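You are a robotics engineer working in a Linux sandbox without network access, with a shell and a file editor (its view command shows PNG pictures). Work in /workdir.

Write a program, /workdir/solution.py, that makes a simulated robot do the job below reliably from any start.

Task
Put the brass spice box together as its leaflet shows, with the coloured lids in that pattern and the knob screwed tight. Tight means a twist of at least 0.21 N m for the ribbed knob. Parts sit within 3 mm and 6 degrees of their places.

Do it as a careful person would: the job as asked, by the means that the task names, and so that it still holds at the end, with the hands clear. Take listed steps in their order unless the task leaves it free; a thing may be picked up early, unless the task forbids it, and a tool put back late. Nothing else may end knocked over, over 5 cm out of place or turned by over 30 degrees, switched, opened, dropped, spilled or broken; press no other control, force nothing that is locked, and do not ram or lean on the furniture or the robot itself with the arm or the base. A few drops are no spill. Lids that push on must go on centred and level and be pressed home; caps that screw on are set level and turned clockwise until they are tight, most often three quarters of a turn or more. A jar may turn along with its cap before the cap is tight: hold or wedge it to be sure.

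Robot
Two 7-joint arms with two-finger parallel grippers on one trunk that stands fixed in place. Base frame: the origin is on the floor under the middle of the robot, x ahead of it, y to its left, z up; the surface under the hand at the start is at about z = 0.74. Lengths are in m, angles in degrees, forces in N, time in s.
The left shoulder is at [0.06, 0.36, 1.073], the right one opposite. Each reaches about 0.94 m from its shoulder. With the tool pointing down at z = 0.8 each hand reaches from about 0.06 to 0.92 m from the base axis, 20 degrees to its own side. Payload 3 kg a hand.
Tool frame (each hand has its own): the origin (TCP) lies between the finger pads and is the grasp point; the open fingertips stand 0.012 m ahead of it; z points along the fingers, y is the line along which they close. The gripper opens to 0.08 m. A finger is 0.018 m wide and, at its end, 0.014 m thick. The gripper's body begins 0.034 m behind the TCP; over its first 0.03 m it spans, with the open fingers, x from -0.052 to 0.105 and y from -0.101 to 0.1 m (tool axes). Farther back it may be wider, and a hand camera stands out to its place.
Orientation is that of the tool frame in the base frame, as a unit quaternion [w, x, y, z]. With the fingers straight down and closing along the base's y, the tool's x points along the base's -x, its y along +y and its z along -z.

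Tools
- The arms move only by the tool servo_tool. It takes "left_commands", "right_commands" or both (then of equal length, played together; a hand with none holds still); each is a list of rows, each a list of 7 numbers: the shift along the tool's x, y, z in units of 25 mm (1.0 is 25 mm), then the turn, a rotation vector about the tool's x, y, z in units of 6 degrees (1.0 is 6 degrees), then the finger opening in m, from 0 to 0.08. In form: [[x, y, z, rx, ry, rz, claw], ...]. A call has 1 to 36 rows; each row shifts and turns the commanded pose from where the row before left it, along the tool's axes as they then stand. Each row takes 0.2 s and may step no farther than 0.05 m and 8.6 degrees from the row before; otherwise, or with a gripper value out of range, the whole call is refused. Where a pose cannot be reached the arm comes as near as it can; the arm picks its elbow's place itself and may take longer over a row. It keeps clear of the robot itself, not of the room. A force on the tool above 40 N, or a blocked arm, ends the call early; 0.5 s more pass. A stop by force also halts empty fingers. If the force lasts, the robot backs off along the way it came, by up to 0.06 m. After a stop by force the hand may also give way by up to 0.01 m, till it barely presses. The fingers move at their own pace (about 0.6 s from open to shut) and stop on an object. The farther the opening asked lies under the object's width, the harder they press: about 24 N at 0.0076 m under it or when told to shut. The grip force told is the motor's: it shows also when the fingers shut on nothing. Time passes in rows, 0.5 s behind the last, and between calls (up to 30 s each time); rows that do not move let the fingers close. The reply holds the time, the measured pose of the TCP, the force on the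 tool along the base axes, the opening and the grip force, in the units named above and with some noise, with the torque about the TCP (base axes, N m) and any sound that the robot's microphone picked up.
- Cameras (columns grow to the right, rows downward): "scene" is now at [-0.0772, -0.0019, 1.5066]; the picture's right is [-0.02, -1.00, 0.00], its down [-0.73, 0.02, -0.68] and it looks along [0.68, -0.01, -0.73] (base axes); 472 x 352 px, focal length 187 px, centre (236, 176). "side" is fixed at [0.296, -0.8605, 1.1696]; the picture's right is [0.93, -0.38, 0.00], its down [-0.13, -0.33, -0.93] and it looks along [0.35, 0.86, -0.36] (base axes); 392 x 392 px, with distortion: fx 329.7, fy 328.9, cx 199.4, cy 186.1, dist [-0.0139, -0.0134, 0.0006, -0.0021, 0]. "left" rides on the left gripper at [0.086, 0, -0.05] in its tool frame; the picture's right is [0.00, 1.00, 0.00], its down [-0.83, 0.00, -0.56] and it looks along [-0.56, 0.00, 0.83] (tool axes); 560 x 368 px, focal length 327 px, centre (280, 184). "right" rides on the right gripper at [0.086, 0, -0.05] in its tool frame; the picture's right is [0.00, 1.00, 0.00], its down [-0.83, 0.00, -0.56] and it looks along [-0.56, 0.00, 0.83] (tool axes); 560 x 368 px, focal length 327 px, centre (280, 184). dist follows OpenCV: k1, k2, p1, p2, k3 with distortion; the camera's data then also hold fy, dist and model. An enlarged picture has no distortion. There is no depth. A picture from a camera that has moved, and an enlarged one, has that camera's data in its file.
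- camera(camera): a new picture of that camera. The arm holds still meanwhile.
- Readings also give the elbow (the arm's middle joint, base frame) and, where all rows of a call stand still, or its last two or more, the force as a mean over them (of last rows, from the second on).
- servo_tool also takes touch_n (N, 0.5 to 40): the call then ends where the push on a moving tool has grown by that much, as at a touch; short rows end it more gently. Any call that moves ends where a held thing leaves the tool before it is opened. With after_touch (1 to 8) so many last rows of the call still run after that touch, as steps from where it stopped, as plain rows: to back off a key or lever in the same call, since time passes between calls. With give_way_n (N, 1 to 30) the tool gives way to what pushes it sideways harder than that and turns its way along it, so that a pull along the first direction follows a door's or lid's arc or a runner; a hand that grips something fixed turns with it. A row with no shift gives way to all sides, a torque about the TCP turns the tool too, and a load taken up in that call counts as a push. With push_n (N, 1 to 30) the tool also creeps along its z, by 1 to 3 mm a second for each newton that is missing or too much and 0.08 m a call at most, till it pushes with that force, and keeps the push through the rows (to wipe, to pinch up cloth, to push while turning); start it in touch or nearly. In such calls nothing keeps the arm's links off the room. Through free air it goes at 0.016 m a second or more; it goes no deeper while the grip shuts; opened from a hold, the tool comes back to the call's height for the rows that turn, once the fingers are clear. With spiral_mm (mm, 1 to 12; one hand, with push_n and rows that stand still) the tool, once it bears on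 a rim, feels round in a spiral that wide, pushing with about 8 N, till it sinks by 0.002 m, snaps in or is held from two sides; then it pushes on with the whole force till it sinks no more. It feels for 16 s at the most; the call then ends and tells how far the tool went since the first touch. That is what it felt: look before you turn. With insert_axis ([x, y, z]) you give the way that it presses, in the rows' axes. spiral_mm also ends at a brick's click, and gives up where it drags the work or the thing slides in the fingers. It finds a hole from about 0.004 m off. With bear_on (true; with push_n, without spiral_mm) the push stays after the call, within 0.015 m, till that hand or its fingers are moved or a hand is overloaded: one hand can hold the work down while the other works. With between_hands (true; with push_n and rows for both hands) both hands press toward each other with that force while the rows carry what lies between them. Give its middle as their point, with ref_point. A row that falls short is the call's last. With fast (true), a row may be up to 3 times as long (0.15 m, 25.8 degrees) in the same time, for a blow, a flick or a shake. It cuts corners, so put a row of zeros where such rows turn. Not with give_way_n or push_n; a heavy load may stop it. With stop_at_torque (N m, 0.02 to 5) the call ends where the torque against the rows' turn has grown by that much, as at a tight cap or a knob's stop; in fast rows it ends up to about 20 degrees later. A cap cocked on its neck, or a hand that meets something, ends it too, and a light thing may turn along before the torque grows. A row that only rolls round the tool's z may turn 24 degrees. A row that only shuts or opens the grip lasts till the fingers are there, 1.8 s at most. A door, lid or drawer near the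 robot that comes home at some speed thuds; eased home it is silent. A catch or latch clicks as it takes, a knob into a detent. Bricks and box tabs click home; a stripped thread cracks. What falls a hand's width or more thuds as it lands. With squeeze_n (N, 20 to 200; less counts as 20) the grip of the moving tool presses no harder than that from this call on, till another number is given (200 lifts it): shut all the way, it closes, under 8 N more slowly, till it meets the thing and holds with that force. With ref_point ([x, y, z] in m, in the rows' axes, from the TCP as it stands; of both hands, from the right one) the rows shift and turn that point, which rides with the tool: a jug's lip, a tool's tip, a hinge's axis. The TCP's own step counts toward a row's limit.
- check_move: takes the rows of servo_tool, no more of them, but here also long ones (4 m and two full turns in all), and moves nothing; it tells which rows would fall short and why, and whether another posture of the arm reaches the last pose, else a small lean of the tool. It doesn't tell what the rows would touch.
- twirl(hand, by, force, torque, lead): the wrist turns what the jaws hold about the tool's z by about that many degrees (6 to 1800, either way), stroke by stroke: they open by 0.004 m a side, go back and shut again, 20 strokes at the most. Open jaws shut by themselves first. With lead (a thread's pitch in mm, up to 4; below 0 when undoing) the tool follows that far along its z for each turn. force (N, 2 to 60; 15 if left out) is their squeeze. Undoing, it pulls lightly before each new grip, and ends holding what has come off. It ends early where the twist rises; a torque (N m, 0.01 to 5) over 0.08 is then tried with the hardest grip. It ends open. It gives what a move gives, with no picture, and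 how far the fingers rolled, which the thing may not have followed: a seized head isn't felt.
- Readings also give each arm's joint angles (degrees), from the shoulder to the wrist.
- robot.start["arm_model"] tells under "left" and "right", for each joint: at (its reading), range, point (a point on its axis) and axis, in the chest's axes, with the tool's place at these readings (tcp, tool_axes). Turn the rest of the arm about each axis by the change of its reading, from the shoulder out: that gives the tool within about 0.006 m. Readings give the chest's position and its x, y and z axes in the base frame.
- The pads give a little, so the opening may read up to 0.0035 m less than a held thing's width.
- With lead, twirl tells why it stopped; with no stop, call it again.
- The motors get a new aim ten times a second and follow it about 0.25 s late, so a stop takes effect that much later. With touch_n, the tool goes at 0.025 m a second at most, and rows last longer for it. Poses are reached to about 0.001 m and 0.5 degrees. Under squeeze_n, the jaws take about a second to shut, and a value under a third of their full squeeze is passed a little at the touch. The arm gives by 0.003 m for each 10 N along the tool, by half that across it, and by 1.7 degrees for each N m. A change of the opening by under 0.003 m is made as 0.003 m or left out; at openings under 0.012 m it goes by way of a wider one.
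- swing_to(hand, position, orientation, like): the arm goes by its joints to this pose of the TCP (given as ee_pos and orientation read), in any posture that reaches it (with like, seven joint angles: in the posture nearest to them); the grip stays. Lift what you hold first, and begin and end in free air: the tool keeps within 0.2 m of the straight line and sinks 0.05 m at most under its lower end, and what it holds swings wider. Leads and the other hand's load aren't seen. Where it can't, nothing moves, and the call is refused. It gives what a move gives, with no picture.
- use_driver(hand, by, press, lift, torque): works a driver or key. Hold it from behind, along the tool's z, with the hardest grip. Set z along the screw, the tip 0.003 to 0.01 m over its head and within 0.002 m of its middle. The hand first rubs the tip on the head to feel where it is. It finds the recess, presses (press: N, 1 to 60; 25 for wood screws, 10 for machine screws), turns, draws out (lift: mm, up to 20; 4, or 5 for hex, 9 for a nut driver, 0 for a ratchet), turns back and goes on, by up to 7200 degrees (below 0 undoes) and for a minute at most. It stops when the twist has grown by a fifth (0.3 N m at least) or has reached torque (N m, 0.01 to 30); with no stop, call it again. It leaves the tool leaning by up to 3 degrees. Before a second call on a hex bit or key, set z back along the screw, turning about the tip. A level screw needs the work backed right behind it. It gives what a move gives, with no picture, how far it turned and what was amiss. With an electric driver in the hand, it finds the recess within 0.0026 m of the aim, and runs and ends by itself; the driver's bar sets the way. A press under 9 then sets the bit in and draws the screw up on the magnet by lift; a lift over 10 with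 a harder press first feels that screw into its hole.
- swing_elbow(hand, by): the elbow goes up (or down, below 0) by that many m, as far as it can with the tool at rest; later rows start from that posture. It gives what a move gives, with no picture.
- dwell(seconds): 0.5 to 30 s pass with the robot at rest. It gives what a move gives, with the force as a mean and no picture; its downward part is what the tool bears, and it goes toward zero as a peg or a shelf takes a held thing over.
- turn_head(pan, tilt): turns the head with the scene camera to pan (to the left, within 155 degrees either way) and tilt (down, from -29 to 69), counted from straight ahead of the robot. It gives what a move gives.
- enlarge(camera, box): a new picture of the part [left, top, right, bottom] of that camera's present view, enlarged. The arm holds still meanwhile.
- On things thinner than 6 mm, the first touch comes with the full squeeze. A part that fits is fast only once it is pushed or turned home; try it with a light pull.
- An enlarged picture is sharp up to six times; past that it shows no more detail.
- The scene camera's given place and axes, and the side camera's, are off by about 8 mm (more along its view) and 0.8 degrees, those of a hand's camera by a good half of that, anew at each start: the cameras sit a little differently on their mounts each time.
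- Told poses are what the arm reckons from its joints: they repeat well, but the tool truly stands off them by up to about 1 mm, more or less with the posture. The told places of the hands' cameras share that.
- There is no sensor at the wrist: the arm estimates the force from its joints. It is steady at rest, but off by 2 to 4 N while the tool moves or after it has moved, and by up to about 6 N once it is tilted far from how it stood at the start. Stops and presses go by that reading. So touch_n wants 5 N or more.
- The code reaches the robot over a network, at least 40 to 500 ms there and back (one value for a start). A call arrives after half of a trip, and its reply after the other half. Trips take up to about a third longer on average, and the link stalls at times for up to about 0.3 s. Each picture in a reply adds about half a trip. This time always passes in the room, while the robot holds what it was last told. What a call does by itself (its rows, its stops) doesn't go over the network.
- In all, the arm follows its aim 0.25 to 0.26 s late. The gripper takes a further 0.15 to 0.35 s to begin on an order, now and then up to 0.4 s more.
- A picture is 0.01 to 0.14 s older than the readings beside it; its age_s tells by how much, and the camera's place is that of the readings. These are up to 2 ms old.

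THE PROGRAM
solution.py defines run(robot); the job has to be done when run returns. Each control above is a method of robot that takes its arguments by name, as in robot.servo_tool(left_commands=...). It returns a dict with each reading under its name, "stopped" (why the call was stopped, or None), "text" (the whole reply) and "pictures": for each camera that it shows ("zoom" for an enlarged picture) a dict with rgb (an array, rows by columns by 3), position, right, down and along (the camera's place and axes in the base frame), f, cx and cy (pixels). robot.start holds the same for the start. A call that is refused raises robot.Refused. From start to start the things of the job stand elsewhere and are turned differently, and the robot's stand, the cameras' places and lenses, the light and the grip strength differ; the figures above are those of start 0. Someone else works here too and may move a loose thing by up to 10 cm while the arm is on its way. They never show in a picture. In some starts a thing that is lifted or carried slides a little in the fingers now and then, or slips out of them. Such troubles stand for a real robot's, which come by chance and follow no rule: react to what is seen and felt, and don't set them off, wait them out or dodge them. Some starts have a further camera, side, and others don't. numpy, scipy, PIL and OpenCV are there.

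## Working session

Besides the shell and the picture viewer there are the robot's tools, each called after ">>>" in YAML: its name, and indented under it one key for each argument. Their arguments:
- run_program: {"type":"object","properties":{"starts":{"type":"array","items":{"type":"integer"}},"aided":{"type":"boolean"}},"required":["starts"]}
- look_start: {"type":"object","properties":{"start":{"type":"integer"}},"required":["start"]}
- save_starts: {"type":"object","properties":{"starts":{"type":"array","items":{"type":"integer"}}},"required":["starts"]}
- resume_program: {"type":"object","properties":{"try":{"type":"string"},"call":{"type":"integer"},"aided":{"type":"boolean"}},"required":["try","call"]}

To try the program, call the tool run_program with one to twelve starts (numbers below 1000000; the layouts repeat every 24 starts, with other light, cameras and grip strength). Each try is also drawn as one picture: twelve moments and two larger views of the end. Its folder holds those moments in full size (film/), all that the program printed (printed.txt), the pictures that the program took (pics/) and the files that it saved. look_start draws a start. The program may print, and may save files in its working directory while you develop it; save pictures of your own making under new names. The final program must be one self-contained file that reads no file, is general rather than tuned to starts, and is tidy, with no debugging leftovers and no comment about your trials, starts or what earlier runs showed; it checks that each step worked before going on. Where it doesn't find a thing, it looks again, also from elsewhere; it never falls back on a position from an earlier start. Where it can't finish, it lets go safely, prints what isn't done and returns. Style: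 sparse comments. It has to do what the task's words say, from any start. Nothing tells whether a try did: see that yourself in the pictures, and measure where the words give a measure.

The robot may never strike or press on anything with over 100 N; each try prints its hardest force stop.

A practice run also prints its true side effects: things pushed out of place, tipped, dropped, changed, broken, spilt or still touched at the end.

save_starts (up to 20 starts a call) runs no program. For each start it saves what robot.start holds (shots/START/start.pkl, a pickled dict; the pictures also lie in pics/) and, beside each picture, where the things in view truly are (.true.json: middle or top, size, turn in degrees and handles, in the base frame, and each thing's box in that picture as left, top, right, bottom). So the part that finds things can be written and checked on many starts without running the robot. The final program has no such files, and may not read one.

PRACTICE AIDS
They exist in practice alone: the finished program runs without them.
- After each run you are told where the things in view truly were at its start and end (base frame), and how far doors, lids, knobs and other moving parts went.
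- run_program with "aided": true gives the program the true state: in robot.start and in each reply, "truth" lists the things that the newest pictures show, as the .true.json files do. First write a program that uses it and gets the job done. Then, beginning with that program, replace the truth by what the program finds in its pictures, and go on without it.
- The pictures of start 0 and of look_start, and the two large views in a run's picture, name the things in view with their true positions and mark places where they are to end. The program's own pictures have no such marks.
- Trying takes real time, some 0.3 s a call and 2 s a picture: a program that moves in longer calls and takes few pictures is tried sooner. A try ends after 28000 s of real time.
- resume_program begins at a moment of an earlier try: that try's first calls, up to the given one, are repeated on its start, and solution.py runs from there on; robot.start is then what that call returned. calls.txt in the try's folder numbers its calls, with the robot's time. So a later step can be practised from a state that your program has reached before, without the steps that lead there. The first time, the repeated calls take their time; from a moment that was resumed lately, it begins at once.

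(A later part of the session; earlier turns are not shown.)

```bash
cd /workdir; mkdir -p dev view; cat > dev/mont.py <<'E'
import pickle, numpy as np, cv2, sys
def load(s): return pickle.load(open(f'/workdir/shots/{s}/start.pkl','rb'))
for g in range(6):
    rows=[]
    for s in range(g*4,g*4+4):
        st=load(s); P=st['pictures']
        ims=[]
        for c in ['scene','right','left']:
            im=P[c]['rgb']; im=cv2.resize(im,(int(im.shape[1]*368/im.shape[0]),368))
            ims.append(im)
        r=np.hstack(ims); r=cv2.resize(r,(1613,368)).copy(); cv2.putText(r,str(s),(5,25),0,1,(255,0,0),2); rows.append(r)
    cv2.imwrite(f'/workdir/view/m{g}.png',np.vstack(rows)[:,:,::-1])
import json
for s in range(24):
    st=load(s)
    print(s, list(st['pictures']), [ (p['rgb'].shape,p['f']) for p in st['pictures'].values()], st['left_ee_pos'], st['right_ee_pos'], st['chest position'], st['head pan, tilt'])
    seen={}
    for c in st['pictures']:
        for t in json.load(open(f'/workdir/shots/{s}/pics/000_{c}.true.json'))['things']:
            seen[(t['name'],tuple(t['centre']))]=t
    print('   ',[(k[0].replace(' cup lid','').replace('spice cup','c'),k[1][:2]) for k in seen])
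    print('   ',{k[0]:(t['size'],t['foot_top_z']) for k,t in seen.items() if 'lid' not in k[0] or 'white' in k[0]})
E
python3 dev/mont.py
```

```text
0 ['scene', 'right', 'left', 'side'] [((352, 472, 3), 186.6), ((368, 560, 3), 326.9), ((368, 560, 3), 326.9), ((392, 392, 3), 329.7)] [0.5214, 0.165, 1.0834] [0.5139, -0.2709, 1.0782] [0.0001, -0.0001, 1.0731] [-1.2, 46.9]
    [('round spice tin', (0.485, -0.001)), ('c', (0.741, 0.031)), ('c', (0.546, -0.264)), ('c', (0.611, -0.266)), ('c', (0.602, -0.175)), ('c', (0.637, -0.343)), ('c', (0.376, -0.217)), ('c', (0.815, -0.278)), ('white', (0.653, 0.027)), ('red', (0.396, -0.301)), ('green', (0.759, -0.072)), ('blue', (0.717, -0.259)), ('red', (0.942, -0.275)), ('green', (0.765, -0.349)), ('blue', (0.676, -0.058)), ('glazed cover', (0.598, 0.251))]
    {'round spice tin': ([0.194, 0.194, 0.031], [0.74, 0.771]), 'spice cup': ([0.042, 0.042, 0.034], [0.74, 0.774]), 'white cup lid': ([0.042, 0.042, 0.02], [0.74, 0.76]), 'glazed cover': ([0.195, 0.195, 0.067], [0.74, 0.807])}
1 ['scene', 'right', 'left', 'side'] [((352, 472, 3), 212.9), ((368, 560, 3), 326.9), ((368, 560, 3), 326.9), ((392, 392, 3), 340.1)] [0.6542, 0.13, 1.0854] [0.4803, -0.349, 1.0325] [0.0002, 0.0001, 1.073] [-5.2, 48.5]
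    [('round spice tin', (0.465, -0.033)), ('c', (0.547, -0.19)), ('c', (0.633, -0.175)), ('c', (0.713, -0.38)), ('c', (0.68, -0.239)), ('c', (0.383, -0.194)), ('c', (0.357, -0.299)), ('c', (0.862, -0.303)), ('white', (0.744, -0.185)), ('red', (0.534, -0.315)), ('green', (0.754, -0.257)), ('blue', (0.75, -0.08)), ('red', (0.816, -0.407)), ('green', (0.614, -0.357)), ('blue', (0.67, -0.04)), ('glazed cover', (0.595, 0.197))]
    {'round spice tin': ([0.194, 0.194, 0.031], [0.74, 0.771]), 'spice cup': ([0.042, 0.042, 0.034], [0.74, 0.774]), 'white cup lid': ([0.042, 0.042, 0.02], [0.74, 0.76]), 'glazed cover': ([0.195, 0.195, 0.067], [0.74, 0.807])}
2 ['scene', 'right', 'left', 'side'] [((352, 472, 3), 208.5), ((368, 560, 3), 326.9), ((368, 560, 3), 326.9), ((392, 392, 3), 410.8)] [0.59, 0.3587, 1.0232] [0.6685, -0.1442, 1.0828] [0.0, -0.0, 1.073] [7.5, 50.7]
    [('round spice tin', (0.607, 0.1)), ('c', (0.465, -0.032)), ('c', (0.642, -0.077)), ('c', (0.578, -0.23)), ('c', (0.67, -0.25)), ('c', (0.44, -0.2)), ('c', (0.463, -0.277)), ('c', (0.335, 0.002)), ('white', (0.751, 0.204)), ('red', (0.638, -0.165)), ('green', (0.772, 0.015)), ('blue', (0.443, 0.063)), ('red', (0.755, -0.122)), ('green', (0.778, -0.224)), ('blue', (0.74, -0.055)), ('glazed cover', (0.632, 0.346))]
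    {'round spice tin': ([0.194, 0.194, 0.031], [0.74, 0.771]), 'spice cup': ([0.042, 0.042, 0.034], [0.74, 0.774]), 'white cup lid': ([0.042, 0.042, 0.02], [0.74, 0.76]), 'glazed cover': ([0.195, 0.195, 0.067], [0.74, 0.807])}
3 ['scene', 'right', 'left', 'side'] [((352, 472, 3), 185.0), ((368, 560, 3), 326.9), ((368, 560, 3), 326.9), ((392, 392, 3), 410.1)] [0.6116, 0.2741, 1.0494] [0.6314, -0.2971, 0.9839] [-0.0, 0.0001, 1.073] [3.6, 50.2]
    [('round spice tin', (0.569, 0.053)), ('c', (0.402, -0.315)), ('c', (0.739, -0.079)), ('c', (0.531, -0.213)), ('c', (0.439, -0.131)), ('c', (0.699, -0.243)), ('c', (0.349, -0.214)), ('c', (0.849, -0.229)), ('white', (0.684, -0.176)), ('red', (0.612, -0.135)), ('green', (0.75, -0.153)), ('blue', (0.742, 0.014)), ('red', (0.873, -0.319)), ('green', (0.798, -0.307)), ('blue', (0.561, -0.282)), ('glazed cover', (0.577, 0.291))]
    {'round spice tin': ([0.194, 0.194, 0.031], [0.74, 0.771]), 'spice cup': ([0.042, 0.042, 0.034], [0.74, 0.774]), 'white cup lid': ([0.042, 0.042, 0.02], [0.74, 0.76]), 'glazed cover': ([0.195, 0.195, 0.067], [0.74, 0.807])}
4 ['scene', 'right', 'left', 'side'] [((352, 472, 3), 195.4), ((368, 560, 3), 326.9), ((368, 560, 3), 326.9), ((392, 392, 3), 472.1)] [0.5403, 0.2039, 1.0247] [0.4678, -0.2121, 1.0635] [0.0001, 0.0001, 1.073] [1.4, 46.7]
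    [('round spice tin', (0.657, 0.05)), ('c', (0.661, -0.136)), ('c', (0.591, -0.228)), ('c', (0.587, -0.307)), ('c', (0.454, -0.203)), ('c', (0.591, -0.131)), ('c', (0.518, -0.304)), ('c', (0.733, -0.137)), ('white', (0.799, -0.046)), ('red', (0.476, -0.05)), ('green', (0.662, -0.288)), ('blue', (0.801, 0.07)), ('red', (0.878, -0.24)), ('green', (0.734, -0.31)), ('blue', (0.751, -0.237)), ('glazed cover', (0.622, 0.28))]
    {'round spice tin': ([0.194, 0.194, 0.031], [0.74, 0.771]), 'spice cup': ([0.042, 0.042, 0.034], [0.74, 0.774]), 'white cup lid': ([0.042, 0.042, 0.02], [0.74, 0.76]), 'glazed cover': ([0.195, 0.195, 0.067], [0.74, 0.807])}
5 ['scene', 'right', 'left', 'side'] [((352, 472, 3), 235.5), ((368, 560, 3), 326.9), ((368, 560, 3), 326.9), ((392, 392, 3), 540.1)] [0.531, 0.2219, 1.0585] [0.5519, -0.296, 1.0299] [-0.0, -0.0, 1.0732] [1.1, 49.6]
    [('round spice tin', (0.58, 0.008)), ('c', (0.417, -0.062)), ('c', (0.693, -0.145)), ('c', (0.53, -0.265)), ('c', (0.741, -0.053)), ('c', (0.722, -0.262)), ('c', (0.554, -0.351)), ('c', (0.645, -0.276)), ('white', (0.909, -0.257)), ('red', (0.375, -0.24)), ('green', (0.552, -0.184)), ('blue', (0.76, 0.069)), ('red', (0.83, -0.277)), ('green', (0.667, -0.349)), ('blue', (0.761, -0.171)), ('glazed cover', (0.607, 0.245))]
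    {'round spice tin': ([0.194, 0.194, 0.031], [0.74, 0.771]), 'spice cup': ([0.042, 0.042, 0.034], [0.74, 0.774]), 'white cup lid': ([0.042, 0.042, 0.02], [0.74, 0.76]), 'glazed cover': ([0.195, 0.195, 0.067], [0.74, 0.807])}
6 ['scene', 'right', 'left', 'side'] [((352, 472, 3), 185.7), ((368, 560, 3), 326.9), ((368, 560, 3), 326.9), ((392, 392, 3), 540.1)] [0.62, 0.2277, 0.9791] [0.4651, -0.278, 1.0762] [-0.0001, 0.0002, 1.0731] [-2.6, 49.5]
    [('round spice tin', (0.448, 0.015)), ('c', (0.563, -0.149)), ('c', (0.6, -0.069)), ('c', (0.924, -0.261)), ('c', (0.417, -0.297)), ('c', (0.603, -0.253)), ('c', (0.524, -0.328)), ('c', (0.693, -0.051)), ('white', (0.646, 0.037)), ('red', (0.729, -0.146)), ('green', (0.668, -0.336)), ('blue', (0.764, 0.113)), ('red', (0.843, -0.356)), ('green', (0.496, -0.136)), ('blue', (0.506, -0.242)), ('glazed cover', (0.616, 0.242))]
    {'round spice tin': ([0.194, 0.194, 0.031], [0.74, 0.771]), 'spice cup': ([0.042, 0.042, 0.034], [0.74, 0.774]), 'white cup lid': ([0.042, 0.042, 0.02], [0.74, 0.76]), 'glazed cover': ([0.195, 0.195, 0.067], [0.74, 0.807])}
7 ['scene', 'right', 'left', 'side'] [((352, 472, 3), 201.1), ((368, 560, 3), 326.9), ((368, 560, 3), 326.9), ((392, 392, 3), 496.9)] [0.5275, 0.1843, 1.079] [0.3375, -0.6749, 0.9917] [-0.0, 0.0, 1.073] [-11.5, 38.7]
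    [('round spice tin', (0.607, 0.0)), ('c', (0.596, -0.155)), ('c', (0.564, -0.27)), ('c', (0.641, -0.373)), ('c', (0.912, -0.291)), ('c', (0.821, -0.36)), ('c', (0.448, 0.012)), ('c', (0.75, 0.092)), ('white', (0.744, -0.085)), ('red', (0.435, -0.208)), ('green', (0.842, -0.263)), ('blue', (0.744, 0.01)), ('red', (0.75, -0.301)), ('green', (0.642, -0.234)), ('blue', (0.767, -0.213)), ('glazed cover', (0.549, 0.23))]
    {'round spice tin': ([0.194, 0.194, 0.031], [0.74, 0.771]), 'spice cup': ([0.042, 0.042, 0.034], [0.74, 0.774]), 'white cup lid': ([0.042, 0.042, 0.02], [0.74, 0.76]), 'glazed cover': ([0.195, 0.195, 0.067], [0.74, 0.807])}
8 ['scene', 'right', 'left', 'side'] [((352, 472, 3), 241.2), ((368, 560, 3), 326.9), ((368, 560, 3), 326.9), ((392, 392, 3), 345.8)] [0.5503, 0.2345, 0.9823] [0.6294, -0.1633, 1.0723] [0.0001, -0.0, 1.0731] [8.0, 47.7]
    [('round spice tin', (0.647, 0.1)), ('c', (0.582, -0.049)), ('c', (0.583, -0.169)), ('c', (0.432, -0.133)), ('c', (0.649, -0.079)), ('c', (0.727, -0.145)), ('c', (0.662, -0.234)), ('c', (0.873, -0.205)), ('white', (0.429, 0.016)), ('red', (0.732, -0.045)), ('green', (0.79, -0.149)), ('blue', (0.821, 0.201)), ('red', (0.771, -0.263)), ('green', (0.509, -0.161)), ('blue', (0.805, 0.054)), ('glazed cover', (0.561, 0.339))]
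    {'round spice tin': ([0.194, 0.194, 0.031], [0.74, 0.771]), 'spice cup': ([0.042, 0.042, 0.034], [0.74, 0.774]), 'white cup lid': ([0.042, 0.042, 0.02], [0.74, 0.76]), 'glazed cover': ([0.195, 0.195, 0.067], [0.74, 0.807])}
9 ['scene', 'right', 'left', 'side'] [((352, 472, 3), 206.0), ((368, 560, 3), 326.9), ((368, 560, 3), 326.9), ((392, 392, 3), 419.9)] [0.5866, 0.3091, 1.0856] [0.5497, -0.1222, 1.0781] [0.0001, -0.0001, 1.073] [12.6, 50.0]
    [('round spice tin', (0.615, 0.17)), ('c', (0.542, -0.056)), ('c', (0.396, 0.136)), ('c', (0.68, -0.018)), ('c', (0.577, 0.016)), ('c', (0.448, -0.146)), ('c', (0.613, -0.157)), ('c', (0.838, -0.077)), ('white', (0.754, 0.074)), ('red', (0.676, -0.086)), ('green', (0.764, -0.081)), ('blue', (0.473, 0.247)), ('red', (0.753, -0.172)), ('green', (0.683, -0.204)), ('blue', (0.473, 0.095)), ('glazed cover', (0.568, 0.387))]
    {'round spice tin': ([0.194, 0.194, 0.031], [0.74, 0.771]), 'spice cup': ([0.042, 0.042, 0.034], [0.74, 0.774]), 'white cup lid': ([0.042, 0.042, 0.02], [0.74, 0.76]), 'glazed cover': ([0.195, 0.195, 0.067], [0.74, 0.807])}
10 ['scene', 'right', 'left', 'side'] [((352, 472, 3), 216.9), ((368, 560, 3), 326.9), ((368, 560, 3), 326.9), ((392, 392, 3), 326.7)] [0.5657, 0.2919, 1.0591] [0.5575, -0.2169, 1.0672] [-0.0001, -0.0001, 1.0731] [4.8, 50.8]
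    [('round spice tin', (0.474, -0.005)), ('c', (0.661, 0.037)), ('c', (0.505, -0.183)), ('c', (0.532, -0.276)), ('c', (0.665, -0.118)), ('c', (0.427, -0.228)), ('c', (0.616, -0.291)), ('c', (0.692, -0.036)), ('white', (0.749, -0.311)), ('red', (0.591, -0.196)), ('green', (0.756, -0.194)), ('blue', (0.736, 0.136)), ('red', (0.735, 0.048)), ('green', (0.929, -0.253)), ('blue', (0.845, -0.254)), ('glazed cover', (0.501, 0.291))]
    {'round spice tin': ([0.194, 0.194, 0.031], [0.74, 0.771]), 'spice cup': ([0.042, 0.042, 0.034], [0.74, 0.774]), 'white cup lid': ([0.042, 0.042, 0.02], [0.74, 0.76]), 'glazed cover': ([0.195, 0.195, 0.067], [0.74, 0.807])}
11 ['scene', 'right', 'left', 'side'] [((352, 472, 3), 190.3), ((368, 560, 3), 326.9), ((368, 560, 3), 326.9), ((392, 392, 3), 399.5)] [0.5235, 0.2116, 1.0633] [0.6731, -0.1683, 1.0102] [0.0001, -0.0, 1.073] [5.2, 49.7]
    [('round spice tin', (0.489, 0.071)), ('c', (0.863, -0.201)), ('c', (0.505, -0.113)), ('c', (0.425, -0.268)), ('c', (0.733, -0.133)), ('c', (0.589, -0.113)), ('c', (0.603, -0.242)), ('c', (0.661, -0.117)), ('white', (0.717, 0.2)), ('red', (0.771, -0.205)), ('green', (0.35, -0.141)), ('blue', (0.739, 0.122)), ('red', (0.877, -0.267)), ('green', (0.71, -0.241)), ('blue', (0.706, 0.04)), ('glazed cover', (0.54, 0.33))]
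    {'round spice tin': ([0.194, 0.194, 0.031], [0.74, 0.771]), 'spice cup': ([0.042, 0.042, 0.034], [0.74, 0.774]), 'white cup lid': ([0.042, 0.042, 0.02], [0.74, 0.76]), 'glazed cover': ([0.195, 0.195, 0.067], [0.74, 0.807])}
12 ['scene', 'right', 'left', 'side'] [((352, 472, 3), 233.4), ((368, 560, 3), 326.9), ((368, 560, 3), 326.9), ((392, 392, 3), 328.0)] [0.4993, 0.1238, 0.999] [0.5125, -0.3136, 1.0831] [-0.0001, -0.0, 1.0729] [-5.1, 51.1]
    [('round spice tin', (0.607, 0.0)), ('c', (0.763, -0.164)), ('c', (0.328, -0.149)), ('c', (0.511, -0.21)), ('c', (0.408, -0.379)), ('c', (0.643, -0.242)), ('c', (0.642, -0.326)), ('c', (0.44, -0.11)), ('white', (0.758, -0.04)), ('red', (0.425, -0.006)), ('green', (0.712, -0.26)), ('blue', (0.77, 0.045)), ('red', (0.735, -0.342)), ('green', (0.838, -0.352)), ('blue', (0.674, -0.161)), ('glazed cover', (0.603, 0.239))]
    {'round spice tin': ([0.194, 0.194, 0.031], [0.74, 0.771]), 'spice cup': ([0.042, 0.042, 0.034], [0.74, 0.774]), 'white cup lid': ([0.042, 0.042, 0.02], [0.74, 0.76]), 'glazed cover': ([0.195, 0.195, 0.067], [0.74, 0.807])}
13 ['scene', 'right', 'left', 'side'] [((352, 472, 3), 193.5), ((368, 560, 3), 326.9), ((368, 560, 3), 326.9), ((392, 392, 3), 357.7)] [0.4801, 0.1888, 0.9914] [0.5643, -0.1823, 1.0266] [-0.0001, -0.0001, 1.073] [-0.8, 48.6]
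    [('round spice tin', (0.512, 0.0)), ('c', (0.579, -0.353)), ('c', (0.624, -0.246)), ('c', (0.504, -0.276)), ('c', (0.738, 0.07)), ('c', (0.719, -0.202)), ('c', (0.697, -0.089)), ('c', (0.549, -0.179)), ('white', (0.744, -0.019)), ('red', (0.861, -0.347)), ('green', (0.783, -0.374)), ('blue', (0.813, -0.016)), ('red', (0.796, -0.219)), ('green', (0.651, -0.37)), ('blue', (0.748, -0.294)), ('glazed cover', (0.668, 0.251))]
    {'round spice tin': ([0.194, 0.194, 0.031], [0.74, 0.771]), 'spice cup': ([0.042, 0.042, 0.034], [0.74, 0.774]), 'white cup lid': ([0.042, 0.042, 0.02], [0.74, 0.76]), 'glazed cover': ([0.195, 0.195, 0.067], [0.74, 0.807])}
14 ['scene', 'right', 'left', 'side'] [((352, 472, 3), 190.2), ((368, 560, 3), 326.9), ((368, 560, 3), 326.9), ((392, 392, 3), 398.0)] [0.5167, 0.2549, 1.0227] [0.4847, -0.2577, 0.9871] [0.0, 0.0001, 1.0729] [-4.4, 48.7]
    [('round spice tin', (0.607, 0.021)), ('c', (0.591, -0.128)), ('c', (0.44, 0.053)), ('c', (0.392, -0.183)), ('c', (0.528, -0.2)), ('c', (0.317, -0.271)), ('c', (0.729, -0.36)), ('c', (0.639, -0.297)), ('white', (0.764, -0.063)), ('red', (0.726, -0.275)), ('green', (0.868, -0.336)), ('blue', (0.754, 0.077)), ('red', (0.907, -0.234)), ('green', (0.741, -0.203)), ('blue', (0.511, -0.13)), ('glazed cover', (0.615, 0.245))]
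    {'round spice tin': ([0.194, 0.194, 0.031], [0.74, 0.771]), 'spice cup': ([0.042, 0.042, 0.034], [0.74, 0.774]), 'white cup lid': ([0.042, 0.042, 0.02], [0.74, 0.76]), 'glazed cover': ([0.195, 0.195, 0.067], [0.74, 0.807])}
15 ['scene', 'right', 'left', 'side'] [((352, 472, 3), 182.4), ((368, 560, 3), 326.9), ((368, 560, 3), 326.9), ((392, 392, 3), 391.8)] [0.5126, 0.1813, 1.064] [0.4972, -0.2814, 0.9978] [-0.0, -0.0, 1.0729] [-11.2, 39.8]
    [('round spice tin', (0.651, -0.036)), ('c', (0.48, -0.091)), ('c', (0.454, -0.337)), ('c', (0.484, -0.171)), ('c', (0.651, -0.199)), ('c', (0.628, -0.296)), ('c', (0.637, -0.397)), ('c', (0.358, -0.313)), ('white', (0.801, -0.149)), ('red', (0.733, -0.217)), ('green', (0.554, -0.222)), ('blue', (0.812, 0.017)), ('red', (0.79, -0.29)), ('green', (0.731, -0.415)), ('blue', (0.802, -0.081)), ('glazed cover', (0.657, 0.195))]
    {'round spice tin': ([0.194, 0.194, 0.031], [0.74, 0.771]), 'spice cup': ([0.042, 0.042, 0.034], [0.74, 0.774]), 'white cup lid': ([0.042, 0.042, 0.02], [0.74, 0.76]), 'glazed cover': ([0.195, 0.195, 0.067], [0.74, 0.807])}
16 ['scene', 'right', 'left', 'side'] [((352, 472, 3), 177.5), ((368, 560, 3), 326.9), ((368, 560, 3), 326.9), ((392, 392, 3), 401.4)] [0.484, 0.29, 0.9872] [0.4878, -0.1643, 1.0503] [0.0, -0.0, 1.073] [10.1, 49.5]
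    [('round spice tin', (0.607, 0.1)), ('c', (0.564, -0.099)), ('c', (0.416, 0.061)), ('c', (0.468, -0.042)), ('c', (0.551, -0.185)), ('c', (0.476, -0.193)), ('c', (0.781, -0.232)), ('c', (0.643, -0.138)), ('white', (0.761, 0.195)), ('red', (0.336, -0.044)), ('green', (0.898, -0.172)), ('blue', (0.796, 0.362)), ('red', (0.674, -0.242)), ('green', (0.695, -0.067)), ('blue', (0.547, -0.265)), ('glazed cover', (0.585, 0.316))]
    {'round spice tin': ([0.194, 0.194, 0.031], [0.74, 0.771]), 'spice cup': ([0.042, 0.042, 0.034], [0.74, 0.774]), 'white cup lid': ([0.042, 0.042, 0.02], [0.74, 0.76]), 'glazed cover': ([0.195, 0.195, 0.067], [0.74, 0.807])}
17 ['scene', 'right', 'left', 'side'] [((352, 472, 3), 176.5), ((368, 560, 3), 326.9), ((368, 560, 3), 326.9), ((392, 392, 3), 389.2)] [0.5971, 0.2501, 1.0788] [0.5932, -0.2911, 1.0212] [-0.0001, 0.0001, 1.073] [1.8, 46.9]
    [('round spice tin', (0.614, 0.023)), ('c', (0.799, -0.139)), ('c', (0.508, -0.377)), ('c', (0.557, -0.285)), ('c', (0.626, -0.157)), ('c', (0.633, -0.248)), ('c', (0.598, -0.36)), ('c', (0.816, 0.047)), ('white', (0.795, 0.124)), ('red', (0.496, -0.155)), ('green', (0.824, -0.296)), ('blue', (0.825, -0.061)), ('red', (0.804, -0.368)), ('green', (0.903, -0.274)), ('blue', (0.719, -0.239)), ('glazed cover', (0.657, 0.245))]
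    {'round spice tin': ([0.194, 0.194, 0.031], [0.74, 0.771]), 'spice cup': ([0.042, 0.042, 0.034], [0.74, 0.774]), 'white cup lid': ([0.042, 0.042, 0.02], [0.74, 0.76]), 'glazed cover': ([0.195, 0.195, 0.067], [0.74, 0.807])}
18 ['scene', 'right', 'left', 'side'] [((352, 472, 3), 178.2), ((368, 560, 3), 326.9), ((368, 560, 3), 326.9), ((392, 392, 3), 400.0)] [0.6837, 0.1291, 1.0591] [0.4827, -0.281, 1.0805] [0.0, -0.0001, 1.073] [-5.9, 49.9]
    [('round spice tin', (0.607, 0.0)), ('c', (0.588, -0.148)), ('c', (0.52, -0.348)), ('c', (0.41, -0.057)), ('c', (0.706, -0.315)), ('c', (0.665, -0.151)), ('c', (0.641, -0.36)), ('c', (0.629, -0.239)), ('white', (0.744, -0.116)), ('red', (0.36, -0.221)), ('green', (0.458, -0.187)), ('blue', (0.734, 0.14)), ('red', (0.742, -0.24)), ('green', (0.775, -0.351)), ('blue', (0.885, -0.327)), ('glazed cover', (0.567, 0.227))]
    {'round spice tin': ([0.194, 0.194, 0.031], [0.74, 0.771]), 'spice cup': ([0.042, 0.042, 0.034], [0.74, 0.774]), 'white cup lid': ([0.042, 0.042, 0.02], [0.74, 0.76]), 'glazed cover': ([0.195, 0.195, 0.067], [0.74, 0.807])}
19 ['scene', 'right', 'left', 'side'] [((352, 472, 3), 239.5), ((368, 560, 3), 326.9), ((368, 560, 3), 326.9), ((392, 392, 3), 460.4)] [0.516, 0.2196, 1.0299] [0.5989, -0.3502, 1.0621] [0.0, -0.0001, 1.0729] [5.2, 50.2]
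    [('round spice tin', (0.535, 0.06)), ('c', (0.503, -0.132)), ('c', (0.669, -0.101)), ('c', (0.469, -0.237)), ('c', (0.935, -0.271)), ('c', (0.369, -0.283)), ('c', (0.585, -0.098)), ('c', (0.692, 0.106)), ('white', (0.692, 0.003)), ('red', (0.735, -0.084)), ('green', (0.785, -0.25)), ('blue', (0.76, 0.056)), ('red', (0.682, -0.186)), ('green', (0.692, -0.279)), ('blue', (0.568, -0.273)), ('glazed cover', (0.544, 0.286))]
    {'round spice tin': ([0.194, 0.194, 0.031], [0.74, 0.771]), 'spice cup': ([0.042, 0.042, 0.034], [0.74, 0.774]), 'white cup lid': ([0.042, 0.042, 0.02], [0.74, 0.76]), 'glazed cover': ([0.195, 0.195, 0.067], [0.74, 0.807])}
20 ['scene', 'right', 'left', 'side'] [((352, 472, 3), 201.5), ((368, 560, 3), 326.9), ((368, 560, 3), 326.9), ((392, 392, 3), 326.3)] [0.5843, 0.207, 1.0731] [0.4869, -0.3076, 1.0662] [0.0002, 0.0001, 1.0729] [-5.5, 47.2]
    [('round spice tin', (0.59, 0.003)), ('c', (0.415, -0.046)), ('c', (0.417, -0.27)), ('c', (0.402, -0.366)), ('c', (0.412, -0.147)), ('c', (0.848, -0.353)), ('c', (0.927, -0.226)), ('c', (0.484, -0.33)), ('white', (0.654, -0.158)), ('red', (0.717, -0.239)), ('green', (0.692, -0.347)), ('blue', (0.779, -0.066)), ('red', (0.859, -0.289)), ('green', (0.565, -0.236)), ('blue', (0.769, -0.168)), ('glazed cover', (0.646, 0.242))]
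    {'round spice tin': ([0.194, 0.194, 0.031], [0.74, 0.771]), 'spice cup': ([0.042, 0.042, 0.034], [0.74, 0.774]), 'white cup lid': ([0.042, 0.042, 0.02], [0.74, 0.76]), 'glazed cover': ([0.195, 0.195, 0.067], [0.74, 0.807])}
21 ['scene', 'right', 'left', 'side'] [((352, 472, 3), 179.8), ((368, 560, 3), 326.9), ((368, 560, 3), 326.9), ((392, 392, 3), 344.3)] [0.4061, 0.0604, 1.0744] [0.4339, -0.3123, 1.079] [-0.0001, 0.0, 1.0731] [-10.1, 48.3]
    [('round spice tin', (0.511, -0.108)), ('c', (0.431, -0.257)), ('c', (0.466, -0.389)), ('c', (0.691, -0.41)), ('c', (0.542, -0.32)), ('c', (0.734, -0.296)), ('c', (0.594, -0.423)), ('c', (0.576, -0.249)), ('white', (0.677, 0.114)), ('red', (0.854, -0.321)), ('green', (0.9, -0.399)), ('blue', (0.782, -0.135)), ('red', (0.763, -0.395)), ('green', (0.682, -0.147)), ('blue', (0.654, -0.244)), ('glazed cover', (0.525, 0.128))]
    {'round spice tin': ([0.194, 0.194, 0.031], [0.74, 0.771]), 'spice cup': ([0.042, 0.042, 0.034], [0.74, 0.774]), 'white cup lid': ([0.042, 0.042, 0.02], [0.74, 0.76]), 'glazed cover': ([0.195, 0.195, 0.067], [0.74, 0.807])}
22 ['scene', 'right', 'left', 'side'] [((352, 472, 3), 218.4), ((368, 560, 3), 326.9), ((368, 560, 3), 326.9), ((392, 392, 3), 357.1)] [0.5025, 0.3056, 1.0584] [0.5432, -0.2427, 1.0357] [-0.0001, 0.0, 1.073] [7.2, 48.7]
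    [('round spice tin', (0.523, 0.091)), ('c', (0.363, -0.03)), ('c', (0.648, -0.157)), ('c', (0.549, -0.251)), ('c', (0.629, -0.063)), ('c', (0.483, -0.079)), ('c', (0.456, -0.24)), ('c', (0.765, -0.268)), ('white', (0.757, 0.12)), ('red', (0.854, -0.248)), ('green', (0.784, -0.149)), ('blue', (0.748, 0.191)), ('red', (0.613, -0.268)), ('green', (0.703, -0.25)), ('blue', (0.705, -0.013)), ('glazed cover', (0.547, 0.34))]
    {'round spice tin': ([0.194, 0.194, 0.031], [0.74, 0.771]), 'spice cup': ([0.042, 0.042, 0.034], [0.74, 0.774]), 'white cup lid': ([0.042, 0.042, 0.02], [0.74, 0.76]), 'glazed cover': ([0.195, 0.195, 0.067], [0.74, 0.807])}
23 ['scene', 'right', 'left', 'side'] [((352, 472, 3), 205.0), ((368, 560, 3), 326.9), ((368, 560, 3), 326.9), ((392, 392, 3), 362.7)] [0.534, 0.2057, 1.0303] [0.5018, -0.3085, 1.0828] [-0.0001, 0.0001, 1.0729] [-10.3, 47.8]
    [('round spice tin', (0.538, -0.036)), ('c', (0.687, -0.304)), ('c', (0.432, -0.4)), ('c', (0.574, -0.387)), ('c', (0.68, 0.022)), ('c', (0.536, -0.232)), ('c', (0.444, -0.247)), ('c', (0.756, -0.301)), ('white', (0.809, -0.211)), ('red', (0.742, -0.138)), ('green', (0.763, -0.045)), ('blue', (0.815, 0.109)), ('red', (0.6, -0.213)), ('green', (0.647, -0.41)), ('blue', (0.873, -0.336)), ('glazed cover', (0.647, 0.196))]
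    {'round spice tin': ([0.194, 0.194, 0.031], [0.74, 0.771]), 'spice cup': ([0.042, 0.042, 0.034], [0.74, 0.774]), 'white cup lid': ([0.042, 0.042, 0.02], [0.74, 0.76]), 'glazed cover': ([0.195, 0.195, 0.067], [0.74, 0.807])}
```

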